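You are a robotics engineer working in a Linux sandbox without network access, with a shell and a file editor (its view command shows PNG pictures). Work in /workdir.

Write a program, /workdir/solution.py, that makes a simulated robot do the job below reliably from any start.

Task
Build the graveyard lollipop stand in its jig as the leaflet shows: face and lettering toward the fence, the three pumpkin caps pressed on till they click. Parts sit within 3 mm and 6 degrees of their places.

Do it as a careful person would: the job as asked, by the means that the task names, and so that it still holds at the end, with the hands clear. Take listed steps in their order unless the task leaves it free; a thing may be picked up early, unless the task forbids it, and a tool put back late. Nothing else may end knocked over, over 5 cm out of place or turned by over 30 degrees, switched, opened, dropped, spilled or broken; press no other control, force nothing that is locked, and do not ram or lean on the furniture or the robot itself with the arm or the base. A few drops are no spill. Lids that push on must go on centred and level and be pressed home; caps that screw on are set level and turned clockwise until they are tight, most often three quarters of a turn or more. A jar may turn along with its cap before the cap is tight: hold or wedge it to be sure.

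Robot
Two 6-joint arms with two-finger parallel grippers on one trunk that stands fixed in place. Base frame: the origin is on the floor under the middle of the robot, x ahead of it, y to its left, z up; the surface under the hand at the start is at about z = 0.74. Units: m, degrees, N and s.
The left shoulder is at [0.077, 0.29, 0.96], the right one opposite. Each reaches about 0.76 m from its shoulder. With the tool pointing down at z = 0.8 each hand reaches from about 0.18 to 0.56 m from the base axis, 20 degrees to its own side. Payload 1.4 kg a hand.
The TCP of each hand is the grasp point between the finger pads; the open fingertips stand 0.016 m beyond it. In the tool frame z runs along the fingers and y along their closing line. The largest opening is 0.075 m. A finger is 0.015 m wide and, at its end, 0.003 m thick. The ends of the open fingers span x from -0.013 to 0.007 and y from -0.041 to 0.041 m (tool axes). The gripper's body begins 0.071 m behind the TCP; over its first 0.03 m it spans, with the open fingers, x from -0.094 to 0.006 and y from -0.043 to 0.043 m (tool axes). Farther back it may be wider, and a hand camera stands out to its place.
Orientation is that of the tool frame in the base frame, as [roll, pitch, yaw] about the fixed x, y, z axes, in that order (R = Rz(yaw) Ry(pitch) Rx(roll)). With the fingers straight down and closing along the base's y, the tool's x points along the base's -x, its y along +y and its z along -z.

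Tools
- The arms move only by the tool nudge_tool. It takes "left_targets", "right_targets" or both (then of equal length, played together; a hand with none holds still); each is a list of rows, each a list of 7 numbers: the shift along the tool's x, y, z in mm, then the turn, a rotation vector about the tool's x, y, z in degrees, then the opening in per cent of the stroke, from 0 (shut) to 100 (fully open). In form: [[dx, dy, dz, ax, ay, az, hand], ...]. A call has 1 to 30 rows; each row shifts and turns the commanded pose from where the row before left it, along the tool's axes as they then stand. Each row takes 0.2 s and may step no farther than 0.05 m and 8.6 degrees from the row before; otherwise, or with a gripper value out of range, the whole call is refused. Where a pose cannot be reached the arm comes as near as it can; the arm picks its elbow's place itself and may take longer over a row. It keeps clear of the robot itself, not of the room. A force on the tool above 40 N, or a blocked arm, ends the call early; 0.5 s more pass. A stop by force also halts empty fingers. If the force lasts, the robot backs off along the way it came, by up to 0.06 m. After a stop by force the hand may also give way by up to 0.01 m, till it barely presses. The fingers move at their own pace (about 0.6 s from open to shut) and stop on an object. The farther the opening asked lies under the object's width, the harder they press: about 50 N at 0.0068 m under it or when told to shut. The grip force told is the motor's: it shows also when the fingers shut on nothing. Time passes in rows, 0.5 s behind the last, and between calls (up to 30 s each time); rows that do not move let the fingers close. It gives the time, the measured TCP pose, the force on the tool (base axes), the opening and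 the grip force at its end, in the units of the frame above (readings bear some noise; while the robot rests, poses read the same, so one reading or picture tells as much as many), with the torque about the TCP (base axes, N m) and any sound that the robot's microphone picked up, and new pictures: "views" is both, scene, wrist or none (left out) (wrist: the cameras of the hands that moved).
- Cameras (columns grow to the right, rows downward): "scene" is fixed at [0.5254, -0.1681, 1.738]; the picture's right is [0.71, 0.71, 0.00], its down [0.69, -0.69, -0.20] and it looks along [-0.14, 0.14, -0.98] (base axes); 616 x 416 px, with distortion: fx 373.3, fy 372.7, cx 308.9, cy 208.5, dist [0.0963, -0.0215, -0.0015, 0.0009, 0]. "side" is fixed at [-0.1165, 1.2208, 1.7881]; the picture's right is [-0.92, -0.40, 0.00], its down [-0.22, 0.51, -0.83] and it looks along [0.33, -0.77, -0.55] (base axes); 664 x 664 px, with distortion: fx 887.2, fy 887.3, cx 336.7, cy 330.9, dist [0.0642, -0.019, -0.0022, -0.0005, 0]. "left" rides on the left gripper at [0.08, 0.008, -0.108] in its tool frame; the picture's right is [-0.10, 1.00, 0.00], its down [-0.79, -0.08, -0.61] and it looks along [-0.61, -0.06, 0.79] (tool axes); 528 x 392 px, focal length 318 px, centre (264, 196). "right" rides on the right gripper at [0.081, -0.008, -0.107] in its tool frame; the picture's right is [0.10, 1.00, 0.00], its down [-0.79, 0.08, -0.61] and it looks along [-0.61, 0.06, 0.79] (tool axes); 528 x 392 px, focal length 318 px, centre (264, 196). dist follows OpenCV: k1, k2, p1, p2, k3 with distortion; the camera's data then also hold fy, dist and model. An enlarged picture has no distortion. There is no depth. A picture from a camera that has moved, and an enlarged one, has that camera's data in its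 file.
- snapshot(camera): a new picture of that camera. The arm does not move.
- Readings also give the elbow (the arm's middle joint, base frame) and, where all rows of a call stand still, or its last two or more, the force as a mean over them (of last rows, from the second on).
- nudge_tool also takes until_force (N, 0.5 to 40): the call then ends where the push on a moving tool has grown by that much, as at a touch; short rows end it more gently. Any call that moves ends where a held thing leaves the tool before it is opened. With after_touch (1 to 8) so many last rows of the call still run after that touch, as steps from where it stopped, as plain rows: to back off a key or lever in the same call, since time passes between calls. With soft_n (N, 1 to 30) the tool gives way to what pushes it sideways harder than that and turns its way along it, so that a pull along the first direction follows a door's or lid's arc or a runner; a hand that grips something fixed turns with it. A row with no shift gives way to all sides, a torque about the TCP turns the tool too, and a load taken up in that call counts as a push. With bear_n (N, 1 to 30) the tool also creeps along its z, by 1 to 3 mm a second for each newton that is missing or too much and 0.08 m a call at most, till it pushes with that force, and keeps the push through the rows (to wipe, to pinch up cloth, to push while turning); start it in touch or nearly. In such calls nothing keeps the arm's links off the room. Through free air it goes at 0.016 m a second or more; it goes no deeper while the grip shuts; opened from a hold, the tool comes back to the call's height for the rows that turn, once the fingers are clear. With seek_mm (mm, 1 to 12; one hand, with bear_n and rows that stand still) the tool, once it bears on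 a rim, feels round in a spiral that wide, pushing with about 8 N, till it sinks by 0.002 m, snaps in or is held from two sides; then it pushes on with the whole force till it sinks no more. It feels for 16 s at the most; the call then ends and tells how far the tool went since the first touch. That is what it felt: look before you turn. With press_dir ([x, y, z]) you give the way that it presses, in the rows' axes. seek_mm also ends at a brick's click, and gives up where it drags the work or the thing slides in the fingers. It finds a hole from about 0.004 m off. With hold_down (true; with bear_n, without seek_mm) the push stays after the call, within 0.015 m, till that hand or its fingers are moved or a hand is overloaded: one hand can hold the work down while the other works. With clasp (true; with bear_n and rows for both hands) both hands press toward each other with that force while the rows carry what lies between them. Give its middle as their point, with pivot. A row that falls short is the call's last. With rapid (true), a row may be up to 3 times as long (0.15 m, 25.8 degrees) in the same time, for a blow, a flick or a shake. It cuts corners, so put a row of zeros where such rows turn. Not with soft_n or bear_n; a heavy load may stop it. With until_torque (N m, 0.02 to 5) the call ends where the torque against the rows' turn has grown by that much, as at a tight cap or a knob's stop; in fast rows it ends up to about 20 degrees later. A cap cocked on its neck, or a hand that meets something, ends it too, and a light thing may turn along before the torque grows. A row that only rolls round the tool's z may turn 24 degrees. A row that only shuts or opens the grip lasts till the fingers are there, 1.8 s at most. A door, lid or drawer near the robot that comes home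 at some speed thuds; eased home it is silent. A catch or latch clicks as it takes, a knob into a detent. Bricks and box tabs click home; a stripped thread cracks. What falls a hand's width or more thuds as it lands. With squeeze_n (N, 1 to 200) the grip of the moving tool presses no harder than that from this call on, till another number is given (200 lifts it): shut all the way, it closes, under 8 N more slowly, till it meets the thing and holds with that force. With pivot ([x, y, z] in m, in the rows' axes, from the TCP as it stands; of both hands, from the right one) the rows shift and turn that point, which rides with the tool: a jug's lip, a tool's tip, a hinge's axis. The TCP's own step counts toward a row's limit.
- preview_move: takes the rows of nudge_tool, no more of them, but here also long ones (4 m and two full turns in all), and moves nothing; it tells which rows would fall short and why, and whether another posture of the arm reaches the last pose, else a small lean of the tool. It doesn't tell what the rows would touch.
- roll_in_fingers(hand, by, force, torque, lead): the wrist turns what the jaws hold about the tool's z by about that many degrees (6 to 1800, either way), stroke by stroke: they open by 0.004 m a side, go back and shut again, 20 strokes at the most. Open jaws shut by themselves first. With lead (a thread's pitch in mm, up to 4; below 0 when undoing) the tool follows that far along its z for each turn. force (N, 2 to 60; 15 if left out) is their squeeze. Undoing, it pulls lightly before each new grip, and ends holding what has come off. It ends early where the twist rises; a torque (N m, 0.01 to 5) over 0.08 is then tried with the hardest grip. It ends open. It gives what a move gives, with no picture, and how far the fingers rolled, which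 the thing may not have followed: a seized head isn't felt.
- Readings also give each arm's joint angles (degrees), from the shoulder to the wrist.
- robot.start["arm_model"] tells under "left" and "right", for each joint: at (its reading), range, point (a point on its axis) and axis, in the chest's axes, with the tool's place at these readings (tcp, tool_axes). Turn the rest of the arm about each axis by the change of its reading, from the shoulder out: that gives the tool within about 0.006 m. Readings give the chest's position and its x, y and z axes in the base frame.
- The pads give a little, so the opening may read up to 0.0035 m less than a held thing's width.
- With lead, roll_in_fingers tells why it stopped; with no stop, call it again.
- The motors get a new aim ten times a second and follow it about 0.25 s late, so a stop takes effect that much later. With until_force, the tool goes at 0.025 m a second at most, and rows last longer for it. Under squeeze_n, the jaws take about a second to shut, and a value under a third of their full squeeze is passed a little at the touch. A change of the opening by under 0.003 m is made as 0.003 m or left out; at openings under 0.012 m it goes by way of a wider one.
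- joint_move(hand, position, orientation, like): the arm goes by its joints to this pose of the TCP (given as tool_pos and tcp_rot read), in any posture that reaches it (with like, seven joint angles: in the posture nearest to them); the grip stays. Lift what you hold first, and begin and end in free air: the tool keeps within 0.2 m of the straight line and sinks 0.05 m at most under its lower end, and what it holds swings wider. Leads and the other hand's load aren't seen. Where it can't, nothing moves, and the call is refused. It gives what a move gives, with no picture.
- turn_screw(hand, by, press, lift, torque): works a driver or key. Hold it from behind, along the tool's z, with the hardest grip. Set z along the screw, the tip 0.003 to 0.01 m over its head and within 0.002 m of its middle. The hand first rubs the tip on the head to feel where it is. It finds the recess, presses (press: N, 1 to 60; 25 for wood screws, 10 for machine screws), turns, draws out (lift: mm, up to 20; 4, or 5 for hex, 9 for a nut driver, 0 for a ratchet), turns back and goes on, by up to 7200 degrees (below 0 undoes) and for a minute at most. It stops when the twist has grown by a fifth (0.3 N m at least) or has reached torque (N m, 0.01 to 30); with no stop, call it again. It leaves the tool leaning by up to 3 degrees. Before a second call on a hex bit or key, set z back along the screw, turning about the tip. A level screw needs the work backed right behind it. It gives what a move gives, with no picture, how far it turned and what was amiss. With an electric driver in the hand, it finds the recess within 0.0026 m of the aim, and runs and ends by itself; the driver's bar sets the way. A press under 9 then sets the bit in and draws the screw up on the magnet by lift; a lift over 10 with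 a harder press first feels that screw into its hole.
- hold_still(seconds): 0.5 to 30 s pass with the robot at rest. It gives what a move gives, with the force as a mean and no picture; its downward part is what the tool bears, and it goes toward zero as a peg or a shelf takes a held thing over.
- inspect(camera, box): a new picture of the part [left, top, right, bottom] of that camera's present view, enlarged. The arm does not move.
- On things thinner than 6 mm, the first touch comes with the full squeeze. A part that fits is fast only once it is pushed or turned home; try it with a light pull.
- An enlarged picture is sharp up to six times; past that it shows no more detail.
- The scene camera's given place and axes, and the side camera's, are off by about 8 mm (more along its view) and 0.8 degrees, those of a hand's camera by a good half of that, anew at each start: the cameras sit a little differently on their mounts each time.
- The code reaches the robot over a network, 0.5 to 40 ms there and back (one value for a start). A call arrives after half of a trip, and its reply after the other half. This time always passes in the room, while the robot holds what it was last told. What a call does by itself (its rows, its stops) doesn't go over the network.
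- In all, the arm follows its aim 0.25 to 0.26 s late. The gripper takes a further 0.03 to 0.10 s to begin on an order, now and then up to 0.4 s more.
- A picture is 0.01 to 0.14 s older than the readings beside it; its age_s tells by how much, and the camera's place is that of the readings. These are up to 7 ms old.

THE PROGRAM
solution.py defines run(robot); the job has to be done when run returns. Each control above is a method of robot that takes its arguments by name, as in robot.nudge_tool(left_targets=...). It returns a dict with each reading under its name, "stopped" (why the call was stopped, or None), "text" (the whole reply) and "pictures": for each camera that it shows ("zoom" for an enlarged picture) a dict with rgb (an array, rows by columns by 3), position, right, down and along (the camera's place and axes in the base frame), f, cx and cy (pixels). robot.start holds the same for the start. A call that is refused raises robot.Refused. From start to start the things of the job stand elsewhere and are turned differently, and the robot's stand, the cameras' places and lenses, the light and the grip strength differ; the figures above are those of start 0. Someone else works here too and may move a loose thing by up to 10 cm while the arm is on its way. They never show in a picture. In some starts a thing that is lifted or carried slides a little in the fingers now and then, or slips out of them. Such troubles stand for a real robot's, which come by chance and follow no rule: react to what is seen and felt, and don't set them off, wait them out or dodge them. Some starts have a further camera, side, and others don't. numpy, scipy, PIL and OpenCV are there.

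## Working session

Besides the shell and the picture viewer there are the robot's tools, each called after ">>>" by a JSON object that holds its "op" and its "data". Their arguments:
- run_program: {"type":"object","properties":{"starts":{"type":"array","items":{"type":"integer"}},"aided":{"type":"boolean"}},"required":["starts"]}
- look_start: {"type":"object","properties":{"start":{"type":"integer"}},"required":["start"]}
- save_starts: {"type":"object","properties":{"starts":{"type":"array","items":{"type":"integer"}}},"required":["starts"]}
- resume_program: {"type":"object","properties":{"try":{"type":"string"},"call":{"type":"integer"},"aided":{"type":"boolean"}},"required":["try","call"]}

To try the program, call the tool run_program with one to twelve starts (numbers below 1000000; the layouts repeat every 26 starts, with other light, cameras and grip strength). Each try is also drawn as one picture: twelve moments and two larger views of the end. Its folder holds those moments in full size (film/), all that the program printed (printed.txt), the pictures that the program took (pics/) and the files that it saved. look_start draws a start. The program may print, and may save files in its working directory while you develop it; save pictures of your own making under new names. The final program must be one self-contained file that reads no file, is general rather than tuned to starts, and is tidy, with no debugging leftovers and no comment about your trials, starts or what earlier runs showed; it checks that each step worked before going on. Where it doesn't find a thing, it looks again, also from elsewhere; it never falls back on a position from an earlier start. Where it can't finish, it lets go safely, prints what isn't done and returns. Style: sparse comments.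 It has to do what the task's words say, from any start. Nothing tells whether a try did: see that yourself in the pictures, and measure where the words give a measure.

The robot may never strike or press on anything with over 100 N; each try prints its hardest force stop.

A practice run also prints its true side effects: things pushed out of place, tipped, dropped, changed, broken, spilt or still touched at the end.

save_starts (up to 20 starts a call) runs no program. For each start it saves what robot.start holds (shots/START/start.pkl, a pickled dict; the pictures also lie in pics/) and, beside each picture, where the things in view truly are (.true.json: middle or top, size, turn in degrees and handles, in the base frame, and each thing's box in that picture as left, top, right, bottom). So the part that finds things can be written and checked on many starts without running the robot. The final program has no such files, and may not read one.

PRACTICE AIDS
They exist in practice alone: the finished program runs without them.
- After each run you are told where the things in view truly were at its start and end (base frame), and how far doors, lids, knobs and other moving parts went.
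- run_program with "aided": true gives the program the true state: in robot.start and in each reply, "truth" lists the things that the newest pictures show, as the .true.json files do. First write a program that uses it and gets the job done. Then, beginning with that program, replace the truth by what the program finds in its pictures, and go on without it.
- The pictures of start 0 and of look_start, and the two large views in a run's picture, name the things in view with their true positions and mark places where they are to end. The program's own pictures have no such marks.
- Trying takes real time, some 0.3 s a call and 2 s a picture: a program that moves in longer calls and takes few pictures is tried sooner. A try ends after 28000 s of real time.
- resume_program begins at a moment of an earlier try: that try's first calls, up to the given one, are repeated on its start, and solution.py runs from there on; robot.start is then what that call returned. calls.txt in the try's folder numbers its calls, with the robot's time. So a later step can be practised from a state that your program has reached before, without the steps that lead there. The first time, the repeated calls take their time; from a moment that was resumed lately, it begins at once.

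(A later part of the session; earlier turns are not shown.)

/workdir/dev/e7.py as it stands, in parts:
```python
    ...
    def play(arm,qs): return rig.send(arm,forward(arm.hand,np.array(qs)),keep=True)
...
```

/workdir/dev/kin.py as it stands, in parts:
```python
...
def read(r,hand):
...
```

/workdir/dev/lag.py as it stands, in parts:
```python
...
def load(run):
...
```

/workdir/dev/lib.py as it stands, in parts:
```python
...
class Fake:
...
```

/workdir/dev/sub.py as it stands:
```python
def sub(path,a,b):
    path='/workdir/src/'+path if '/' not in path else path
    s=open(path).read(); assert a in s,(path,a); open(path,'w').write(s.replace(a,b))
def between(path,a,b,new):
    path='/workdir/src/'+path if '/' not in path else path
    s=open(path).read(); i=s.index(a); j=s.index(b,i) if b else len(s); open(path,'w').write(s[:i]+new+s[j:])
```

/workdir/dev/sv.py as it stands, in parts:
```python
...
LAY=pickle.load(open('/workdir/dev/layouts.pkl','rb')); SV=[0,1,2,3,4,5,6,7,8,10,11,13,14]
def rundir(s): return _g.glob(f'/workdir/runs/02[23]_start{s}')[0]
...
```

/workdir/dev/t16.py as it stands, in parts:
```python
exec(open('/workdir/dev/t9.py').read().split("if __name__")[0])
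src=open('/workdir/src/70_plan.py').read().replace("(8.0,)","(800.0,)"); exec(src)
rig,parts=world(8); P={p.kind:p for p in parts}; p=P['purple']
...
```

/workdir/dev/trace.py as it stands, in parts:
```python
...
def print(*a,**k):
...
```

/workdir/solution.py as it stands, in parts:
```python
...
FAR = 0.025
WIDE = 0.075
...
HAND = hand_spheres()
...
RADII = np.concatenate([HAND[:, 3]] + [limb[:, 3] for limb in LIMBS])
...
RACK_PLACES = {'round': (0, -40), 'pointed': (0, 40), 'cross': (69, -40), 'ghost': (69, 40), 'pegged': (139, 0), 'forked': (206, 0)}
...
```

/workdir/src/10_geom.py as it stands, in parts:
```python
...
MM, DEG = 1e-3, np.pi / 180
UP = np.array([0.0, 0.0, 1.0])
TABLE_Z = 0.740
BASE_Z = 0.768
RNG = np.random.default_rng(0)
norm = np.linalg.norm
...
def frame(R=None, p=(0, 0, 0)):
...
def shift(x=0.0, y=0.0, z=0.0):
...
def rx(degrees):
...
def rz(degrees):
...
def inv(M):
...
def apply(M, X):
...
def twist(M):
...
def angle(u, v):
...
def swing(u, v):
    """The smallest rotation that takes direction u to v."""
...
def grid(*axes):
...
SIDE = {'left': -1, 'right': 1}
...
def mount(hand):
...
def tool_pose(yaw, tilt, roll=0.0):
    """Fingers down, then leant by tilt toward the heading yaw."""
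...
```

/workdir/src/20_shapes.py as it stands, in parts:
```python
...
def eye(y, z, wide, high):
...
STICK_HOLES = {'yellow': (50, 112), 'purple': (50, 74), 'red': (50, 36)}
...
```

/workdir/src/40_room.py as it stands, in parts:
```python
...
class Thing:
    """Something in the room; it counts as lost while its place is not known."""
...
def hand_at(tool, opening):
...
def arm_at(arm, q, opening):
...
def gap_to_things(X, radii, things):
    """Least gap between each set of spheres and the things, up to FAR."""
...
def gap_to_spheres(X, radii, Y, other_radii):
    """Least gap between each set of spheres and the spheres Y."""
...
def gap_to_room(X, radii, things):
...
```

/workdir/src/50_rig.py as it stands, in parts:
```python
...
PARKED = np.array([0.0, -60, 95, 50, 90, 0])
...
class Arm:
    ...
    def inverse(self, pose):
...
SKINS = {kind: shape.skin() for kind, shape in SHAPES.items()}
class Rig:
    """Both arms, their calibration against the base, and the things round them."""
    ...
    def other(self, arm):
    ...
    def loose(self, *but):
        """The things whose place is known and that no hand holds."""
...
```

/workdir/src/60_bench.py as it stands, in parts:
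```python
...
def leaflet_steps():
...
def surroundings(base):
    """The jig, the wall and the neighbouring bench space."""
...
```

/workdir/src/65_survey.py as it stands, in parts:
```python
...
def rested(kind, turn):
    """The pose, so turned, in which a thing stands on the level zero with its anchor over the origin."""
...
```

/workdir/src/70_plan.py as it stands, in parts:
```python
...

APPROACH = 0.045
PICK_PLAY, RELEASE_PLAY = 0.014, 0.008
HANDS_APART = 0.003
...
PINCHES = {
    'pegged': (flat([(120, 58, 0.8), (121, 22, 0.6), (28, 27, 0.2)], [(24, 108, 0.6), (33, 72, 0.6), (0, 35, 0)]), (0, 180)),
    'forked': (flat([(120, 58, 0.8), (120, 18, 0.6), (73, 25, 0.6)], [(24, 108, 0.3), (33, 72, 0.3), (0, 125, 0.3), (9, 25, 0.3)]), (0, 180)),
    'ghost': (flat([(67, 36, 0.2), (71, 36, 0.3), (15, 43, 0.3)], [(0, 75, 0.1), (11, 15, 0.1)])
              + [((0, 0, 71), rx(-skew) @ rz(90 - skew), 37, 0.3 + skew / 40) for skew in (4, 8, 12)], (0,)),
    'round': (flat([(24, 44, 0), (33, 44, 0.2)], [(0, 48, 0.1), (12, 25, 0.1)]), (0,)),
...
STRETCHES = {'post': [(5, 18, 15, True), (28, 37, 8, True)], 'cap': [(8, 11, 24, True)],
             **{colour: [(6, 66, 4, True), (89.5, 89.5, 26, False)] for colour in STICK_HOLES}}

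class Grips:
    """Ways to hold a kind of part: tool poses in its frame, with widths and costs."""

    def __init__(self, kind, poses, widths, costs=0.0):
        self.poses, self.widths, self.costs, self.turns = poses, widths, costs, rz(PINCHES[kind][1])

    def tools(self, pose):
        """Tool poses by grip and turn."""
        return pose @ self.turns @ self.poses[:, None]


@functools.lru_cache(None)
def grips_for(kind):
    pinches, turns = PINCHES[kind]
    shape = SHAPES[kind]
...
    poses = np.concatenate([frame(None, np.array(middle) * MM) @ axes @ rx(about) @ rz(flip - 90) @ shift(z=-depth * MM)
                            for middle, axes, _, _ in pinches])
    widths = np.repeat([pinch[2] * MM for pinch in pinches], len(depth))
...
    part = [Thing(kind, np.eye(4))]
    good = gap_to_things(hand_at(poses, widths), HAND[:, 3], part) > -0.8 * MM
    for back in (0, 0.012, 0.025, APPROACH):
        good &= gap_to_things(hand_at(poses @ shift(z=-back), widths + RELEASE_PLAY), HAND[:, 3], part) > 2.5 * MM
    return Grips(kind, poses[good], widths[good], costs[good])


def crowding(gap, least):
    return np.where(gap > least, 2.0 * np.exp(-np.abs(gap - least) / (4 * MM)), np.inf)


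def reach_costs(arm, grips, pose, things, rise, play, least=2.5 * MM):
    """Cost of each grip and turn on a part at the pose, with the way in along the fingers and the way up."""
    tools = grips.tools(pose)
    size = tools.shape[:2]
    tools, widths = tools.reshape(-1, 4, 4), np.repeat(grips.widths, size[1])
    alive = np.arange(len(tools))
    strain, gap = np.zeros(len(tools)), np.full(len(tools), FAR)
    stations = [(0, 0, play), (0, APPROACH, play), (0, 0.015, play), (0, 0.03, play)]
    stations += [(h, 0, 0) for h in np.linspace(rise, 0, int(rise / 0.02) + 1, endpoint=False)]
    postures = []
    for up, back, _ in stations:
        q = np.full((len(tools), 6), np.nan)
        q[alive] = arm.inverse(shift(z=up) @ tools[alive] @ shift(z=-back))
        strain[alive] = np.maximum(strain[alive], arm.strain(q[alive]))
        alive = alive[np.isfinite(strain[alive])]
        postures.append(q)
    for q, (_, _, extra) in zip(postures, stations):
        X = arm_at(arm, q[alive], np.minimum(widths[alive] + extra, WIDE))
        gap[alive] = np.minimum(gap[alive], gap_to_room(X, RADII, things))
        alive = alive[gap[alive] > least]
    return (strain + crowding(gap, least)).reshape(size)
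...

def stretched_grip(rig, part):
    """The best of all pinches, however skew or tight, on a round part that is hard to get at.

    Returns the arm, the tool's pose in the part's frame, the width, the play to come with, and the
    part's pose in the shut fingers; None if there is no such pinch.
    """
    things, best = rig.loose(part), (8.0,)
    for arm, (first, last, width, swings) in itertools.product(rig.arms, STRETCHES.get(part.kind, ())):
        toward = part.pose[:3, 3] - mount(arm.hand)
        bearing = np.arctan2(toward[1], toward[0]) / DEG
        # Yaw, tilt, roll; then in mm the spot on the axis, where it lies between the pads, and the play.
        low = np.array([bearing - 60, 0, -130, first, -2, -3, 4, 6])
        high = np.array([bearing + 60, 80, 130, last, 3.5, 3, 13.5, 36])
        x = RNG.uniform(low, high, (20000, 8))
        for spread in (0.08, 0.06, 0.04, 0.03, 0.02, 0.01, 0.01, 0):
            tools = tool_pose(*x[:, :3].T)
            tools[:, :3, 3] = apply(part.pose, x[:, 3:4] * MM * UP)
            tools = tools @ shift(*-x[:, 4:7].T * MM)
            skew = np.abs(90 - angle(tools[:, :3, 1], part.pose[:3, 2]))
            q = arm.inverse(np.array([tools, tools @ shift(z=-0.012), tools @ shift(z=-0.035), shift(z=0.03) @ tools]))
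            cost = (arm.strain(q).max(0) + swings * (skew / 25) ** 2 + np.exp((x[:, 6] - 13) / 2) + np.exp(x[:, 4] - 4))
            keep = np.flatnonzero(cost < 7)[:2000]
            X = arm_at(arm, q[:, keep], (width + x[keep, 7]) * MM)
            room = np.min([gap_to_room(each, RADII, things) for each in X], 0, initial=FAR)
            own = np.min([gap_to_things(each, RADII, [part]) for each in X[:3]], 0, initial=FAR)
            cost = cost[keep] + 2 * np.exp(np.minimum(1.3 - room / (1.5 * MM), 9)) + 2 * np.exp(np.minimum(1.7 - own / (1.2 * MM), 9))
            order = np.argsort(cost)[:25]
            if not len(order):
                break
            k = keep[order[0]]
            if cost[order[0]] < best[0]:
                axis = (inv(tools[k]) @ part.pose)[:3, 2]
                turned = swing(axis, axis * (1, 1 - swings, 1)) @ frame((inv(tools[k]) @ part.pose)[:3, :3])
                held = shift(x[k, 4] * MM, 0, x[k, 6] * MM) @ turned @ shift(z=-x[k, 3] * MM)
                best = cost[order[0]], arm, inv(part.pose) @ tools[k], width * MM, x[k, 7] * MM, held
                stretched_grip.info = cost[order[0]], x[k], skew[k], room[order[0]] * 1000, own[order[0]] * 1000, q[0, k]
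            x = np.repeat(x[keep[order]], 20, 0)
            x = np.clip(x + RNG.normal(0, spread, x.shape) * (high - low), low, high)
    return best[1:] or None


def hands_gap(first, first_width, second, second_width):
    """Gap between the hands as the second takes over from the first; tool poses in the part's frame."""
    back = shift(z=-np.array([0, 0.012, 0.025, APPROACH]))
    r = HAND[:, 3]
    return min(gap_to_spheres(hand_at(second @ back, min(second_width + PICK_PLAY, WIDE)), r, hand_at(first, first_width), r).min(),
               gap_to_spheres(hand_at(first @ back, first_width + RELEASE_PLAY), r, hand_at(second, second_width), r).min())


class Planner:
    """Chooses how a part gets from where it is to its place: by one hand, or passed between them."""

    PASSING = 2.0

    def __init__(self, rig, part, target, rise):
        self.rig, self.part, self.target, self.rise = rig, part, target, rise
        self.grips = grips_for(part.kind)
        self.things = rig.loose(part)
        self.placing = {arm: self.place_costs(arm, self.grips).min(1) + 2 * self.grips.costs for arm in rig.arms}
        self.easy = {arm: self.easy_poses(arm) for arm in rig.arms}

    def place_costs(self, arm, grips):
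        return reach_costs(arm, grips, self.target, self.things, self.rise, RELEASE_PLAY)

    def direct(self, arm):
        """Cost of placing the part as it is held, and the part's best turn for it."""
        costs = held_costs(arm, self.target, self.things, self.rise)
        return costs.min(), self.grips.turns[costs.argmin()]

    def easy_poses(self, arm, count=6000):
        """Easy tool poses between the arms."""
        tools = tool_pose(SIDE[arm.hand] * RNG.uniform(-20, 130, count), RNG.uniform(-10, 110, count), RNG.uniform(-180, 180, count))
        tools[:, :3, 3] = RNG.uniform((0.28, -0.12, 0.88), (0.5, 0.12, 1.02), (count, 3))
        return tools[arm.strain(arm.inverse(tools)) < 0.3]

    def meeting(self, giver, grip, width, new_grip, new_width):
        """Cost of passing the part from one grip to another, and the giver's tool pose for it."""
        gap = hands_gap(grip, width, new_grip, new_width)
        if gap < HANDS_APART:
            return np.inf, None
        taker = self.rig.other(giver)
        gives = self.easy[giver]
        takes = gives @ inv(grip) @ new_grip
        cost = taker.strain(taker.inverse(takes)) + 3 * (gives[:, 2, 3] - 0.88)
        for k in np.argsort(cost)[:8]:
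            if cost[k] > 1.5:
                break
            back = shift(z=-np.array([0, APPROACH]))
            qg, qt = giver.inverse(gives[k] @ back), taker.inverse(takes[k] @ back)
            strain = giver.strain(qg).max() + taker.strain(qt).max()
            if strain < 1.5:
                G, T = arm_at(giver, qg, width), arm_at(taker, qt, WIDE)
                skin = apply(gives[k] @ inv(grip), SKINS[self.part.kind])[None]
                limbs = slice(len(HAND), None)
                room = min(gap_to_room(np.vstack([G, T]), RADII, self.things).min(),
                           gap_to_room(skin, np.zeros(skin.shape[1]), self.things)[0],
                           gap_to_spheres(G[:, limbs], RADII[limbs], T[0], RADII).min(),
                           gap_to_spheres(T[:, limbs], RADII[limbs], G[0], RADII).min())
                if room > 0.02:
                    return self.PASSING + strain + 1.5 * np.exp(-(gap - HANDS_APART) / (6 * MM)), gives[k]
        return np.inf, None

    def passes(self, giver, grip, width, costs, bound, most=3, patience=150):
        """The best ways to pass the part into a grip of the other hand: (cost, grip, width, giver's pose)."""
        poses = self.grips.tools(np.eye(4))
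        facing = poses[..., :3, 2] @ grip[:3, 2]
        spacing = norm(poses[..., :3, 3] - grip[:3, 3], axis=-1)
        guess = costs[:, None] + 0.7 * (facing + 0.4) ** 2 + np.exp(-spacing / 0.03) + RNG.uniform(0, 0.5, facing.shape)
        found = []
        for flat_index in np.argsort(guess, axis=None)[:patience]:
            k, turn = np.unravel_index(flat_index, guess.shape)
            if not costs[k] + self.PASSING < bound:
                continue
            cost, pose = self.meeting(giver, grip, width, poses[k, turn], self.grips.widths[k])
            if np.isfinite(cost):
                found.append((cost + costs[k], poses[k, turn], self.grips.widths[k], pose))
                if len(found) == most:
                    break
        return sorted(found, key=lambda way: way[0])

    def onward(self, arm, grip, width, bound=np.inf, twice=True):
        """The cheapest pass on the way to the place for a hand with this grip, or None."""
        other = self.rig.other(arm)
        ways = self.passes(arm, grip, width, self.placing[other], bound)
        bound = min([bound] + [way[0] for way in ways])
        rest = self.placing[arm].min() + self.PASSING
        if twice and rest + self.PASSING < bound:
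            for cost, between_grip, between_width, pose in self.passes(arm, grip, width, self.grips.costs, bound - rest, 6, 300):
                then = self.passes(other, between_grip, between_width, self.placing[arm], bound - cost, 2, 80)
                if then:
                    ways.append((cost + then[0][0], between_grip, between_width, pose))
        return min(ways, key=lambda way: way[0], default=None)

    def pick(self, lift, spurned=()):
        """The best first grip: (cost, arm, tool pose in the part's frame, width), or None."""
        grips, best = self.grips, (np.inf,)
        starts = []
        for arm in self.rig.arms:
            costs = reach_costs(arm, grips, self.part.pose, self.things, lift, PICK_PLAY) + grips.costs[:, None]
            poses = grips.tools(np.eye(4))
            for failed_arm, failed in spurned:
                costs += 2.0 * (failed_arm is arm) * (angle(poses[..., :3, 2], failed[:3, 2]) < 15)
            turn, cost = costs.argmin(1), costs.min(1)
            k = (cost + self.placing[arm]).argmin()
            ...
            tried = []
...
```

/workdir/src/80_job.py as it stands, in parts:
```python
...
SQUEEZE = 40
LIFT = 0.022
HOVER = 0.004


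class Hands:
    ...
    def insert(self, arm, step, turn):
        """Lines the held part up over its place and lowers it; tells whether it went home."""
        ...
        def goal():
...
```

```bash
cd /workdir && python3 - <<'EOF'
import sys; sys.path.insert(0,'dev')
from sub import *
f='src/70_plan.py'
between(f,'class Grips:','@functools.lru_cache','''class Grip:
    """A hand's hold on a part: the tool's pose in the part's frame, and how much wider the fingers come."""

    def __init__(self, arm, pose, width, play=PICK_PLAY, settled=None):
        self.arm, self.pose, self.width, self.play = arm, pose, width, play
        self.settled = pose if settled is None else settled


''')
between(f,'@functools.lru_cache','def stretched_grip','''@functools.lru_cache(None)
def pinches_for(kind):
    """Tool poses in the part's frame (by pinch and turn), widths and costs."""
    pinches, turns = PINCHES[kind]
    flip, about, depth = grid((0, 180) if len(turns) < 3 else (0,), np.arange(0, 360, 10), (2.0, 7.0, 11.0, 13.0))
    poses = np.concatenate([frame(None, np.array(middle) * MM) @ axes @ rx(about) @ rz(flip - 90) @ shift(z=-depth * MM)
                            for middle, axes, _, _ in pinches])
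    widths = np.repeat([pinch[2] * MM for pinch in pinches], len(depth))
    costs = np.concatenate([pinch[3] + 0.008 * (depth - 2) ** 2 + 0.6 * (depth > 12) for pinch in pinches])
    part = [Thing(kind, np.eye(4))]
    good = gap_to_things(hand_at(poses, widths), HAND[:, 3], part) > -0.8 * MM
    for back in (0, 0.012, 0.025, APPROACH):
        good &= gap_to_things(hand_at(poses @ shift(z=-back), widths + RELEASE_PLAY), HAND[:, 3], part) > 2.5 * MM
    return rz(turns) @ poses[good, None], widths[good], costs[good]


def crowding(gap, least):
    return np.where(gap > least, 2.0 * np.exp(-np.abs(gap - least) / (4 * MM)), np.inf)


def reach_costs(arm, tools, widths, things, rise, play, least=2.5 * MM):
    """Cost of each tool pose, with the way in along the fingers and the way up."""
    size = tools.shape[:-2]
    tools, widths = tools.reshape(-1, 4, 4), np.broadcast_to(widths, size).ravel()
    alive = np.arange(len(tools))
    strain, gap = np.zeros(len(tools)), np.full(len(tools), FAR)
    stations = [(0, 0, play), (0, APPROACH, play), (0, 0.015, play), (0, 0.03, play)]
    stations += [(h, 0, 0) for h in np.linspace(rise, 0, int(rise / 0.02) + 1, endpoint=False)]
    postures = []
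    for up, back, _ in stations:
        q = np.full((len(tools), 6), np.nan)
        q[alive] = arm.inverse(shift(z=up) @ tools[alive] @ shift(z=-back))
        strain[alive] = np.maximum(strain[alive], arm.strain(q[alive]))
        alive = alive[np.isfinite(strain[alive])]
        postures.append(q)
    for q, (_, _, extra) in zip(postures, stations):
        X = arm_at(arm, q[alive], np.minimum(widths[alive] + extra, WIDE))
        gap[alive] = np.minimum(gap[alive], gap_to_room(X, RADII, things))
        alive = alive[gap[alive] > least]
    return (strain + crowding(gap, least)).reshape(size)


def pick_costs(arm, kind, pose, things, lift=LIFT, among=slice(None)):
    """Cost, by pinch and turn, of taking a part that lies at the pose."""
    poses, widths, costs = (values[among] for values in pinches_for(kind))
    return reach_costs(arm, pose @ poses, widths[:, None], things, lift, PICK_PLAY) + costs[:, None]


def held_costs(arm, poses, things, rise):
    """Cost of putting the held part at each of the poses."""
    return reach_costs(arm, poses @ inv(arm.grip), arm.span, things, rise, RELEASE_PLAY, -1.5 * MM)


def easiest_grip(rig, part, things):
    """The cost and grip of the easiest way to take a part, whatever is to come after."""
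    poses, widths, _ = pinches_for(part.kind)
    costs = np.array([pick_costs(arm, part.kind, part.pose, things) for arm in rig.arms])
    hand, k, turn = np.unravel_index(costs.argmin(), costs.shape)
    return costs.min(), Grip(rig.arms[hand], poses[k, turn], widths[k])


''')
between(f,'def stretched_grip','def hands_gap','''def stretched_grip(rig, part):
    """The best of all pinches, however skew or tight, on a round part that is hard to get at; or None."""
    things, least, best = rig.loose(part), 14.0, None
    for arm, (first, last, width, swings) in itertools.product(rig.arms, STRETCHES.get(part.kind, ())):
        toward = part.pose[:3, 3] - mount(arm.hand)
        bearing = np.arctan2(toward[1], toward[0]) / DEG
        # Yaw, tilt and roll; then, in mm, the spot on the axis, where it lies between the pads, and the play.
        low = np.array([bearing - 60, 0, -130, first, -2, -3, 4, 6])
        high = np.array([bearing + 60, 80, 130, last, 3.5, 3, 13.5, 30])
        x = RNG.uniform(low, high, (20000, 8))
        for spread in (0.08, 0.06, 0.04, 0.03, 0.02, 0.015, 0.01, 0.01, 0.005, 0):
            tools = tool_pose(*x[:, :3].T)
            tools[:, :3, 3] = apply(part.pose, x[:, 3:4] * MM * UP)
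            tools = tools @ shift(*-x[:, 4:7].T * MM)
            skew = np.abs(90 - angle(tools[:, :3, 1], part.pose[:3, 2]))
            q = arm.inverse(np.array([tools, tools @ shift(z=-0.012), tools @ shift(z=-0.035), shift(z=LIFT) @ tools]))
            cost = arm.strain(q).max(0) + swings * (skew / 25) ** 2 + np.exp((x[:, 6] - 13) / 2) + np.exp(x[:, 4] - 4)
            keep = np.flatnonzero(cost < 7)[:1500]
            if not len(keep):
                break
            X = arm_at(arm, q[:, keep], (width + x[keep, 7]) * MM)
            room = np.min([gap_to_room(each, RADII, things) for each in X], 0)
            own = np.min([gap_to_things(each, RADII, [part]) for each in X[:3]], 0)
            cost = cost[keep] + 2 * np.exp(1.3 - room / (1.5 * MM)) + 2 * np.exp(1.7 - own / (1.2 * MM))
            order = keep[np.argsort(cost)[:25]]
            k = order[0]
            if cost.min() < least:
                R = frame((inv(tools[k]) @ part.pose)[:3, :3])
                R = swing(R[:3, 2], R[:3, 2] * (1, 1 - swings, 1)) @ R
                held = shift(x[k, 4] * MM, 0, x[k, 6] * MM) @ R @ shift(z=-x[k, 3] * MM)
                least, best = cost.min(), Grip(arm, inv(part.pose) @ tools[k], width * MM, x[k, 7] * MM, inv(held))
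            x = np.repeat(x[order], 20, 0)
            x = np.clip(x + RNG.normal(0, spread, x.shape) * (high - low), low, high)
    return best


''')
between(f,'class Planner:',None,'''class Planner:
    """Chooses how a part gets from where it is to a step's place: by one hand, or passed between them."""

    PASSING = 2.0

    def __init__(self, rig, part, step):
        self.rig, self.part = rig, part
        self.rise = step.rise + 2 * HOVER
        self.turns = rz(PINCHES[part.kind][1])
        self.target = step.goal(rig.base.pose)
        self.poses, self.widths, self.costs = pinches_for(part.kind)
        self.things = rig.loose(part)
        self.placing = {arm: (reach_costs(arm, self.target @ self.poses, self.widths[:, None], self.things, self.rise, RELEASE_PLAY)
                              .min(1) + 2 * self.costs + self.softness(self.poses[:, 0])) for arm in rig.arms}
        self.easy = {arm: self.easy_poses(arm) for arm in rig.arms}

    def softness(self, poses):
        """Cost of a leaning hand, which gives way, where the part has to be pressed on."""
        return (self.part.kind == 'cap') * (angle(poses[..., :3, 2], -UP) / 28) ** 2

    def direct(self, arm):
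        """Cost of placing the part as it is held, and the part's best turn for it."""
        costs = held_costs(arm, self.target @ self.turns, self.things, self.rise)
        return costs.min() + self.softness(inv(arm.grip)), self.turns[costs.argmin()]

    def easy_poses(self, arm, count=6000):
        """Easy tool poses between the arms."""
        tools = tool_pose(SIDE[arm.hand] * RNG.uniform(-20, 130, count), RNG.uniform(-10, 110, count), RNG.uniform(-180, 180, count))
        tools[:, :3, 3] = RNG.uniform((0.28, -0.12, 0.88), (0.5, 0.12, 1.02), (count, 3))
        return tools[arm.strain(arm.inverse(tools)) < 0.3]

    def meeting(self, old, new):
        """Cost of passing the part from one grip to another, and the giver's tool pose for it."""
        gap = hands_gap(old, new)
        if gap < HANDS_APART:
            return np.inf, None
        giver, taker = old.arm, new.arm
        gives = self.easy[giver]
        takes = gives @ inv(old.pose) @ new.pose
        cost = taker.strain(taker.inverse(takes)) + 3 * (gives[:, 2, 3] - 0.88)
        for k in np.argsort(cost)[:8]:
            if cost[k] > 1.5:
                break
            back = shift(z=-np.array([0, APPROACH]))
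            qg, qt = giver.inverse(gives[k] @ back), taker.inverse(takes[k] @ back)
            strain = giver.strain(qg).max() + taker.strain(qt).max()
            if strain < 1.5:
                G, T = arm_at(giver, qg, old.width), arm_at(taker, qt, WIDE)
                skin = apply(gives[k] @ inv(old.pose), SKINS[self.part.kind])[None]
                limbs = slice(len(HAND), None)
                room = min(gap_to_room(np.vstack([G, T]), RADII, self.things).min(),
                           gap_to_room(skin, np.zeros(skin.shape[1]), self.things)[0],
                           gap_to_spheres(G[:, limbs], RADII[limbs], T[0], RADII).min(),
                           gap_to_spheres(T[:, limbs], RADII[limbs], G[0], RADII).min())
                if room > 0.02:
                    return self.PASSING + strain + 1.5 * np.exp(-(gap - HANDS_APART) / (6 * MM)), gives[k]
        return np.inf, None

    def passes(self, old, costs, bound, most=3, patience=150):
        """The best ways to pass the part into a grip of the other hand: (cost, grip, giver's pose)."""
        facing = self.poses[..., :3, 2] @ old.pose[:3, 2]
        spacing = norm(self.poses[..., :3, 3] - old.pose[:3, 3], axis=-1)
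        guess = costs[:, None] + 0.7 * (facing + 0.4) ** 2 + np.exp(-spacing / 0.03) + RNG.uniform(0, 0.5, facing.shape)
        found = []
        for flat_index in np.argsort(guess, axis=None)[:patience]:
            k, turn = np.unravel_index(flat_index, guess.shape)
            if not costs[k] + self.PASSING < bound:
                continue
            new = Grip(self.rig.other(old.arm), self.poses[k, turn], self.widths[k])
            cost, pose = self.meeting(old, new)
            if np.isfinite(cost):
                found.append((cost + costs[k], new, pose))
                if len(found) == most:
                    break
        return sorted(found, key=lambda way: way[0])

    def onward(self, grip, bound=np.inf, twice=True):
        """The cheapest pass on the way from a grip to the place, or None."""
        ways = self.passes(grip, self.placing[self.rig.other(grip.arm)], bound)
        bound = min([bound] + [way[0] for way in ways])
        rest = self.placing[grip.arm].min() + self.PASSING
        if twice and rest + self.PASSING < bound:
            for cost, middle, pose in self.passes(grip, self.costs, bound - rest, 6, 300):
                then = self.passes(middle, self.placing[grip.arm], bound - cost, 2, 80)
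                if then:
                    ways.append((cost + then[0][0], middle, pose))
        return min(ways, key=lambda way: way[0], default=None)

    def pick(self, lift=LIFT, spurned=(), passing=True):
        """The cost and the first grip of the best way; the grip is None if there is no way."""
        least, best, starts = np.inf, None, []
        for arm in self.rig.arms:
            costs = pick_costs(arm, self.part.kind, self.part.pose, self.things, lift)
            for failed in spurned:
                costs += 1.5 * (failed.arm is arm) * (angle(self.poses[..., :3, 2], failed.pose[:3, 2]) < 15)
            for k in np.flatnonzero(np.isfinite(costs.min(1))):
                cost, grip = costs[k].min(), Grip(arm, self.poses[k, costs[k].argmin()], self.widths[k])
                starts.append((cost, grip))
                if cost + self.placing[arm][k] < least:
                    least, best = cost + self.placing[arm][k], grip
        starts.sort(key=lambda start: start[0])
        for twice in (False, True) if passing else ():
            tried = []
            for cost, grip in starts:
                if len(tried) > (3 if twice else 10) or cost + self.PASSING > least:
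                    break
                if not any(old.arm is grip.arm and norm(twist(inv(old.pose) @ grip.pose) * (20, 20, 20, 1, 1, 1)) < 0.45
                           for old in tried):
                    tried.append(grip)
                    way = self.onward(grip, least - cost, twice)
                    if way and cost + way[0] < least:
                        least, best = cost + way[0], grip
        return least, best

    def free_spots(self, count=4):
        """Roomy spots on the bench before the base."""
        x, y = grid(np.arange(-0.29, -0.14, 0.015), np.arange(-0.2, 0.33, 0.015))
        X = apply(self.rig.base.pose, np.c_[x, y, 0 * x]) * (1, 1, 0) + TABLE_Z * UP
        X = X[X[:, 0] > 0.24]
        size = self.part.shape.radius
        cost = 2 * norm(X[:, :2] - (0.33, 0), axis=1)
        for margin in (0.0, 0.025, 0.05):
            cost += 2 * (1 - gap_to_things(X[:, None], np.array([size + margin]), self.things) / FAR)
        spots = []
        for k in np.argsort(cost):
            if cost[k] < cost.min() + 2.5 and all(norm(X[k] - spot) > 0.05 for spot in spots):
                spots.append(X[k])
        return spots[:count]

    def resting_place(self, arm):
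        """Where to let go of the held part so that it can be taken up well from there; or None."""
        kind, options = self.part.kind, []
        rests = [turn for turn in LOOKS[kind][2] if turn is not UPRIGHT or kind not in RACK_PLACES]
        for spot, turn in itertools.product(self.free_spots(), rests):
            rest = rested(kind, turn)
            rest = shift(*-apply(rest, self.part.shape.middle)[:2]) @ rest
            yaws = np.arange(0, 360, 20) if turn is not UPRIGHT or len(self.turns) < 3 else np.zeros(1)
            for drop in (0.0,) if turn is UPRIGHT else (0.0, 0.012, 0.03):
                poses = (frame(None, spot + drop * UP) @ rz(yaws) @ rest)[:, None] @ self.turns
                costs = held_costs(arm, poses, self.things, LIFT) + 80 * drop + 2 * (turn is not rests[0])
                options += [(row.min(), each[row.argmin()], drop) for row, each in zip(costs, poses) if np.isfinite(row.min())]
        least, best = np.inf, None
        for cost, pose, drop in sorted(options, key=lambda option: option[0])[:30]:
            then = 6.0
            for hand, placing in self.placing.items():
                among = np.argsort(placing)[:40]
                then = min(then, (pick_costs(hand, kind, shift(z=-drop) @ pose, self.things, among=among).min(1) + placing[among]).min())
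            if cost + then < least:
                least, best = cost + then, pose
        return best
''')
between(f,'def hands_gap','class Planner:','''def hands_gap(old, new):
    """Gap between the hands as one takes over from the other."""
    back = shift(z=-np.array([0, 0.012, 0.025, APPROACH]))
    r = HAND[:, 3]
    return min(gap_to_spheres(hand_at(new.pose @ back, min(new.width + new.play, WIDE)), r, hand_at(old.pose, old.width), r).min(),
               gap_to_spheres(hand_at(old.pose @ back, old.width + RELEASE_PLAY), r, hand_at(new.pose, new.width), r).min())


''')
sub(f,"APPROACH = 0.045\n","APPROACH, LIFT, HOVER = 0.045, 0.022, 0.004\n")
sub('src/80_job.py',"LIFT = 0.022\nHOVER = 0.004\n","")
EOF
cat > dev/t9.py <<'EOF'
exec(open('/workdir/dev/sv.py').read())
def world(s):
    b=pickle.load(open(rundir(s)+'/bal.pkl','rb'))[1]; D=b@inv(shift(*LAY[s]['base'][:2,3],BASE_Z))
    rig=Rig(Fake(s)); rig.first_base=b; rig.base=Thing('base',b); rig.things+=[rig.base]+surroundings(b)
    rig.things+=[Thing(k,p) for k,p in pickle.load(open(f'/workdir/dev/holders_{s}.pkl','rb'))]
    parts=[Thing(k,D@M) for k,M in map(truepose,LAY[s]['truth'])]; rig.things+=parts
    for a in rig.arms: a.read=PARKED.copy()
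    return rig,parts
def relay(rig,p,st,out):
    c,g=easiest_grip(rig,p,rig.loose(p)); tag=f'{c:.1f}'
    if c>2.5: g=stretched_grip(rig,p) or (g if np.isfinite(c) else None); tag+='s'
    if not g: out.append(f'**no grip {p.kind}**'); return
    a=g.arm; a.held,a.grip,a.span=p,inv(g.settled),g.width
    pose=Planner(rig,p,st).resting_place(a); a.held=None
    if pose is None: out.append(f'**no rest {p.kind}**'); return
    low=apply(pose,np.vstack(p.shape.corners))[:,2].min()-TABLE_Z
    p.pose=shift(z=-low)@pose; out.append(f'[relay {p.kind[:3]} {a.hand[0]}{tag} up{pose[2,2]:.0f} d{low*1000:.0f}]')
if __name__=='__main__':
  for s in map(int,sys.argv[1:]):
    t0=time.time(); rig,parts=world(s); steps=leaflet_steps(); out=[]
    for p in sorted(parts,key=lambda p:p.pose[0,3]):
        if p.kind in ('post',*STICK_HOLES) and apply(inv(rig.base.pose)@p.pose,p.shape.middle)[0]>0:
            last=max(k for k,st in enumerate(steps) if st.kind==p.kind)
            built=[Thing(st.kind,rig.base.pose@st.at) for st in steps[:last]]
            if easiest_grip(rig,p,rig.loose(p)+built)[0]>2.8: relay(rig,p,steps[last],out)
    for st in steps:
        spare=[p for p in parts if p.kind==st.kind and p not in [x.part for x in steps]]
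        plans=[(Planner(rig,p,st).pick(),p) for p in spare]
        (c,g),p=min(plans,key=lambda x:x[0][0])
        if c>6.5 and p.kind not in RACK_PLACES:
            out.append(f'({c:.1f})'); relay(rig,p,st,out); c,g=Planner(rig,p,st).pick()
        out.append(f'{st.kind[:3]} {g.arm.hand[0]}{c:.1f}' if g else f'**{st.kind}**')
        st.part=p; p.pose=st.goal(rig.base.pose)
    print(s,' '.join(out),round(time.time()-t0),flush=True)
EOF
export OMP_NUM_THREADS=1 OPENBLAS_NUM_THREADS=1; (python3 dev/t9.py 0 1 2 3 4 5 6 > /tmp/a.txt 2>&1 & python3 dev/t9.py 7 8 10 11 13 14 > /tmp/b.txt 2>&1; wait); cat /tmp/a.txt /tmp/b.txt
```

```text
0 [relay pur r3.9s up0 d0] peg r1.9 for r4.6 yel l5.5 pur l3.4 red r4.4 gho r3.7 rou r0.7 poi r0.7 cro r1.3 pos r1.6 pos l1.9 pos l1.9 rai r1.9 (6.8) [relay cap l1.6 up1 d0] cap r3.4 cap l4.0 cap l3.7 43
1 [relay pos r0.2 up1 d0] peg r1.8 for r3.8 yel l3.0 pur l4.8 red l3.7 gho r0.7 rou r1.6 poi r0.4 cro r0.6 pos r1.5 pos r1.4 pos r2.9 rai r1.9 cap r4.9 cap r5.4 cap l4.0 29
2 [relay yel l3.9s up0 d0] peg r0.3 for r6.1 yel r2.6 pur r5.9 red r4.1 gho r3.7 rou r0.4 poi r0.9 cro r1.3 pos l1.8 pos l1.6 pos l2.0 rai r1.9 cap r6.5 cap l5.3 cap l4.0 38
3 peg r0.6 for r4.7 yel r4.9 pur l4.2 red l6.3 gho r4.1 rou r0.4 poi r0.6 cro r1.3 pos r1.5 pos l1.8 pos l3.0 rai r2.0 cap r6.2 cap l5.5 cap l4.3 23
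4 [relay pur linfs up0 d0] [relay pos linfs up1 d0] peg r2.4 for r6.1 yel r2.8 pur r3.6 red r5.1 gho r4.7 rou r0.5 poi r1.7 cro r1.3 pos r1.5 pos r1.5 pos r1.5 rai r2.0 (7.4) [relay cap l1.5 up1 d0] cap r3.4 cap l6.5 cap l4.9 43
5 [relay pur linfs up0 d0] peg r2.3 for r5.9 yel r2.8 pur r3.6 red r4.3 gho r4.7 rou r0.5 poi r1.0 cro r1.3 pos r1.5 pos r1.6 pos l1.6 rai l2.0 (6.8) [relay cap l1.5 up1 d0] cap r3.4 cap l4.8 cap l3.8 34
6 peg r0.5 for r5.8 (7.3) [relay yel l2.7s up0 d0] yel l2.5 pur l5.0 red l4.9 gho r4.7 rou r0.8 poi l1.3 cro r1.3 pos r1.5 pos l2.0 (inf) [relay pos l2.6s up0 d0] pos r5.8 rai l2.0 (6.7) [relay cap l1.5 up1 d0] cap r3.4 cap l4.8 cap l3.7 45
7 [relay yel l3.2s up0 d0] peg r2.4 for r5.5 yel r2.5 (8.0) [relay pur l2.5s up0 d0] pur r3.6 red r4.3 gho r3.8 rou r0.6 poi r1.3 cro r1.3 pos r1.5 pos l2.0 pos l2.7 rai r2.0 (6.7) [relay cap l1.6 up1 d0] cap r3.4 cap l5.5 cap l4.3 54
8 [relay pur linfs up0 d0] [relay red linfs up0 d0] peg r2.4 for r6.1 yel l2.7 pur l4.2 red r4.2 gho r4.7 rou r2.3 poi r1.2 cro r1.4 pos r1.5 pos r1.5 pos l1.6 rai l2.3 (7.4) [relay cap l1.5 up1 d0] cap r3.5 cap l5.6 cap l4.4 46
10 [relay pos r1.2 up1 d0] peg r2.1 for r5.6 yel r4.9 pur l3.8 (8.1) [relay red r2.6s up0 d0] red r4.0 gho r3.7 rou r0.8 poi r0.9 cro r1.3 pos r1.5 pos r1.5 pos l2.0 rai r1.9 (7.0) [relay cap l1.6 up1 d0] cap r3.3 cap l6.3 cap l5.3 49
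11 peg r1.9 for r6.0 yel l4.9 pur r5.7 red r4.2 gho r1.3 rou r0.6 poi r0.4 cro r1.3 pos r1.5 pos l1.6 pos l1.6 rai r1.9 cap r6.0 cap l4.7 cap l3.8 28
13 [relay pur rinfs up0 d0] peg r2.4 for r6.1 yel l2.7 pur r3.6 red r4.1 gho r4.7 rou r0.8 poi r1.4 cro r1.3 pos r1.5 pos r1.5 pos l2.1 rai r2.1 (7.8) [relay cap l1.6 up1 d0] cap r3.5 cap l6.4 cap l4.9 28
14 peg r2.4 for r6.1 yel l2.8 pur l5.4 red r4.4 gho r4.7 rou r7.4 poi r0.7 cro r1.4 pos r1.5 pos r1.5 pos l4.6 rai r2.0 (8.1) [relay cap l1.6 up1 d0] cap r3.4 cap l6.5 cap l6.3 23
```

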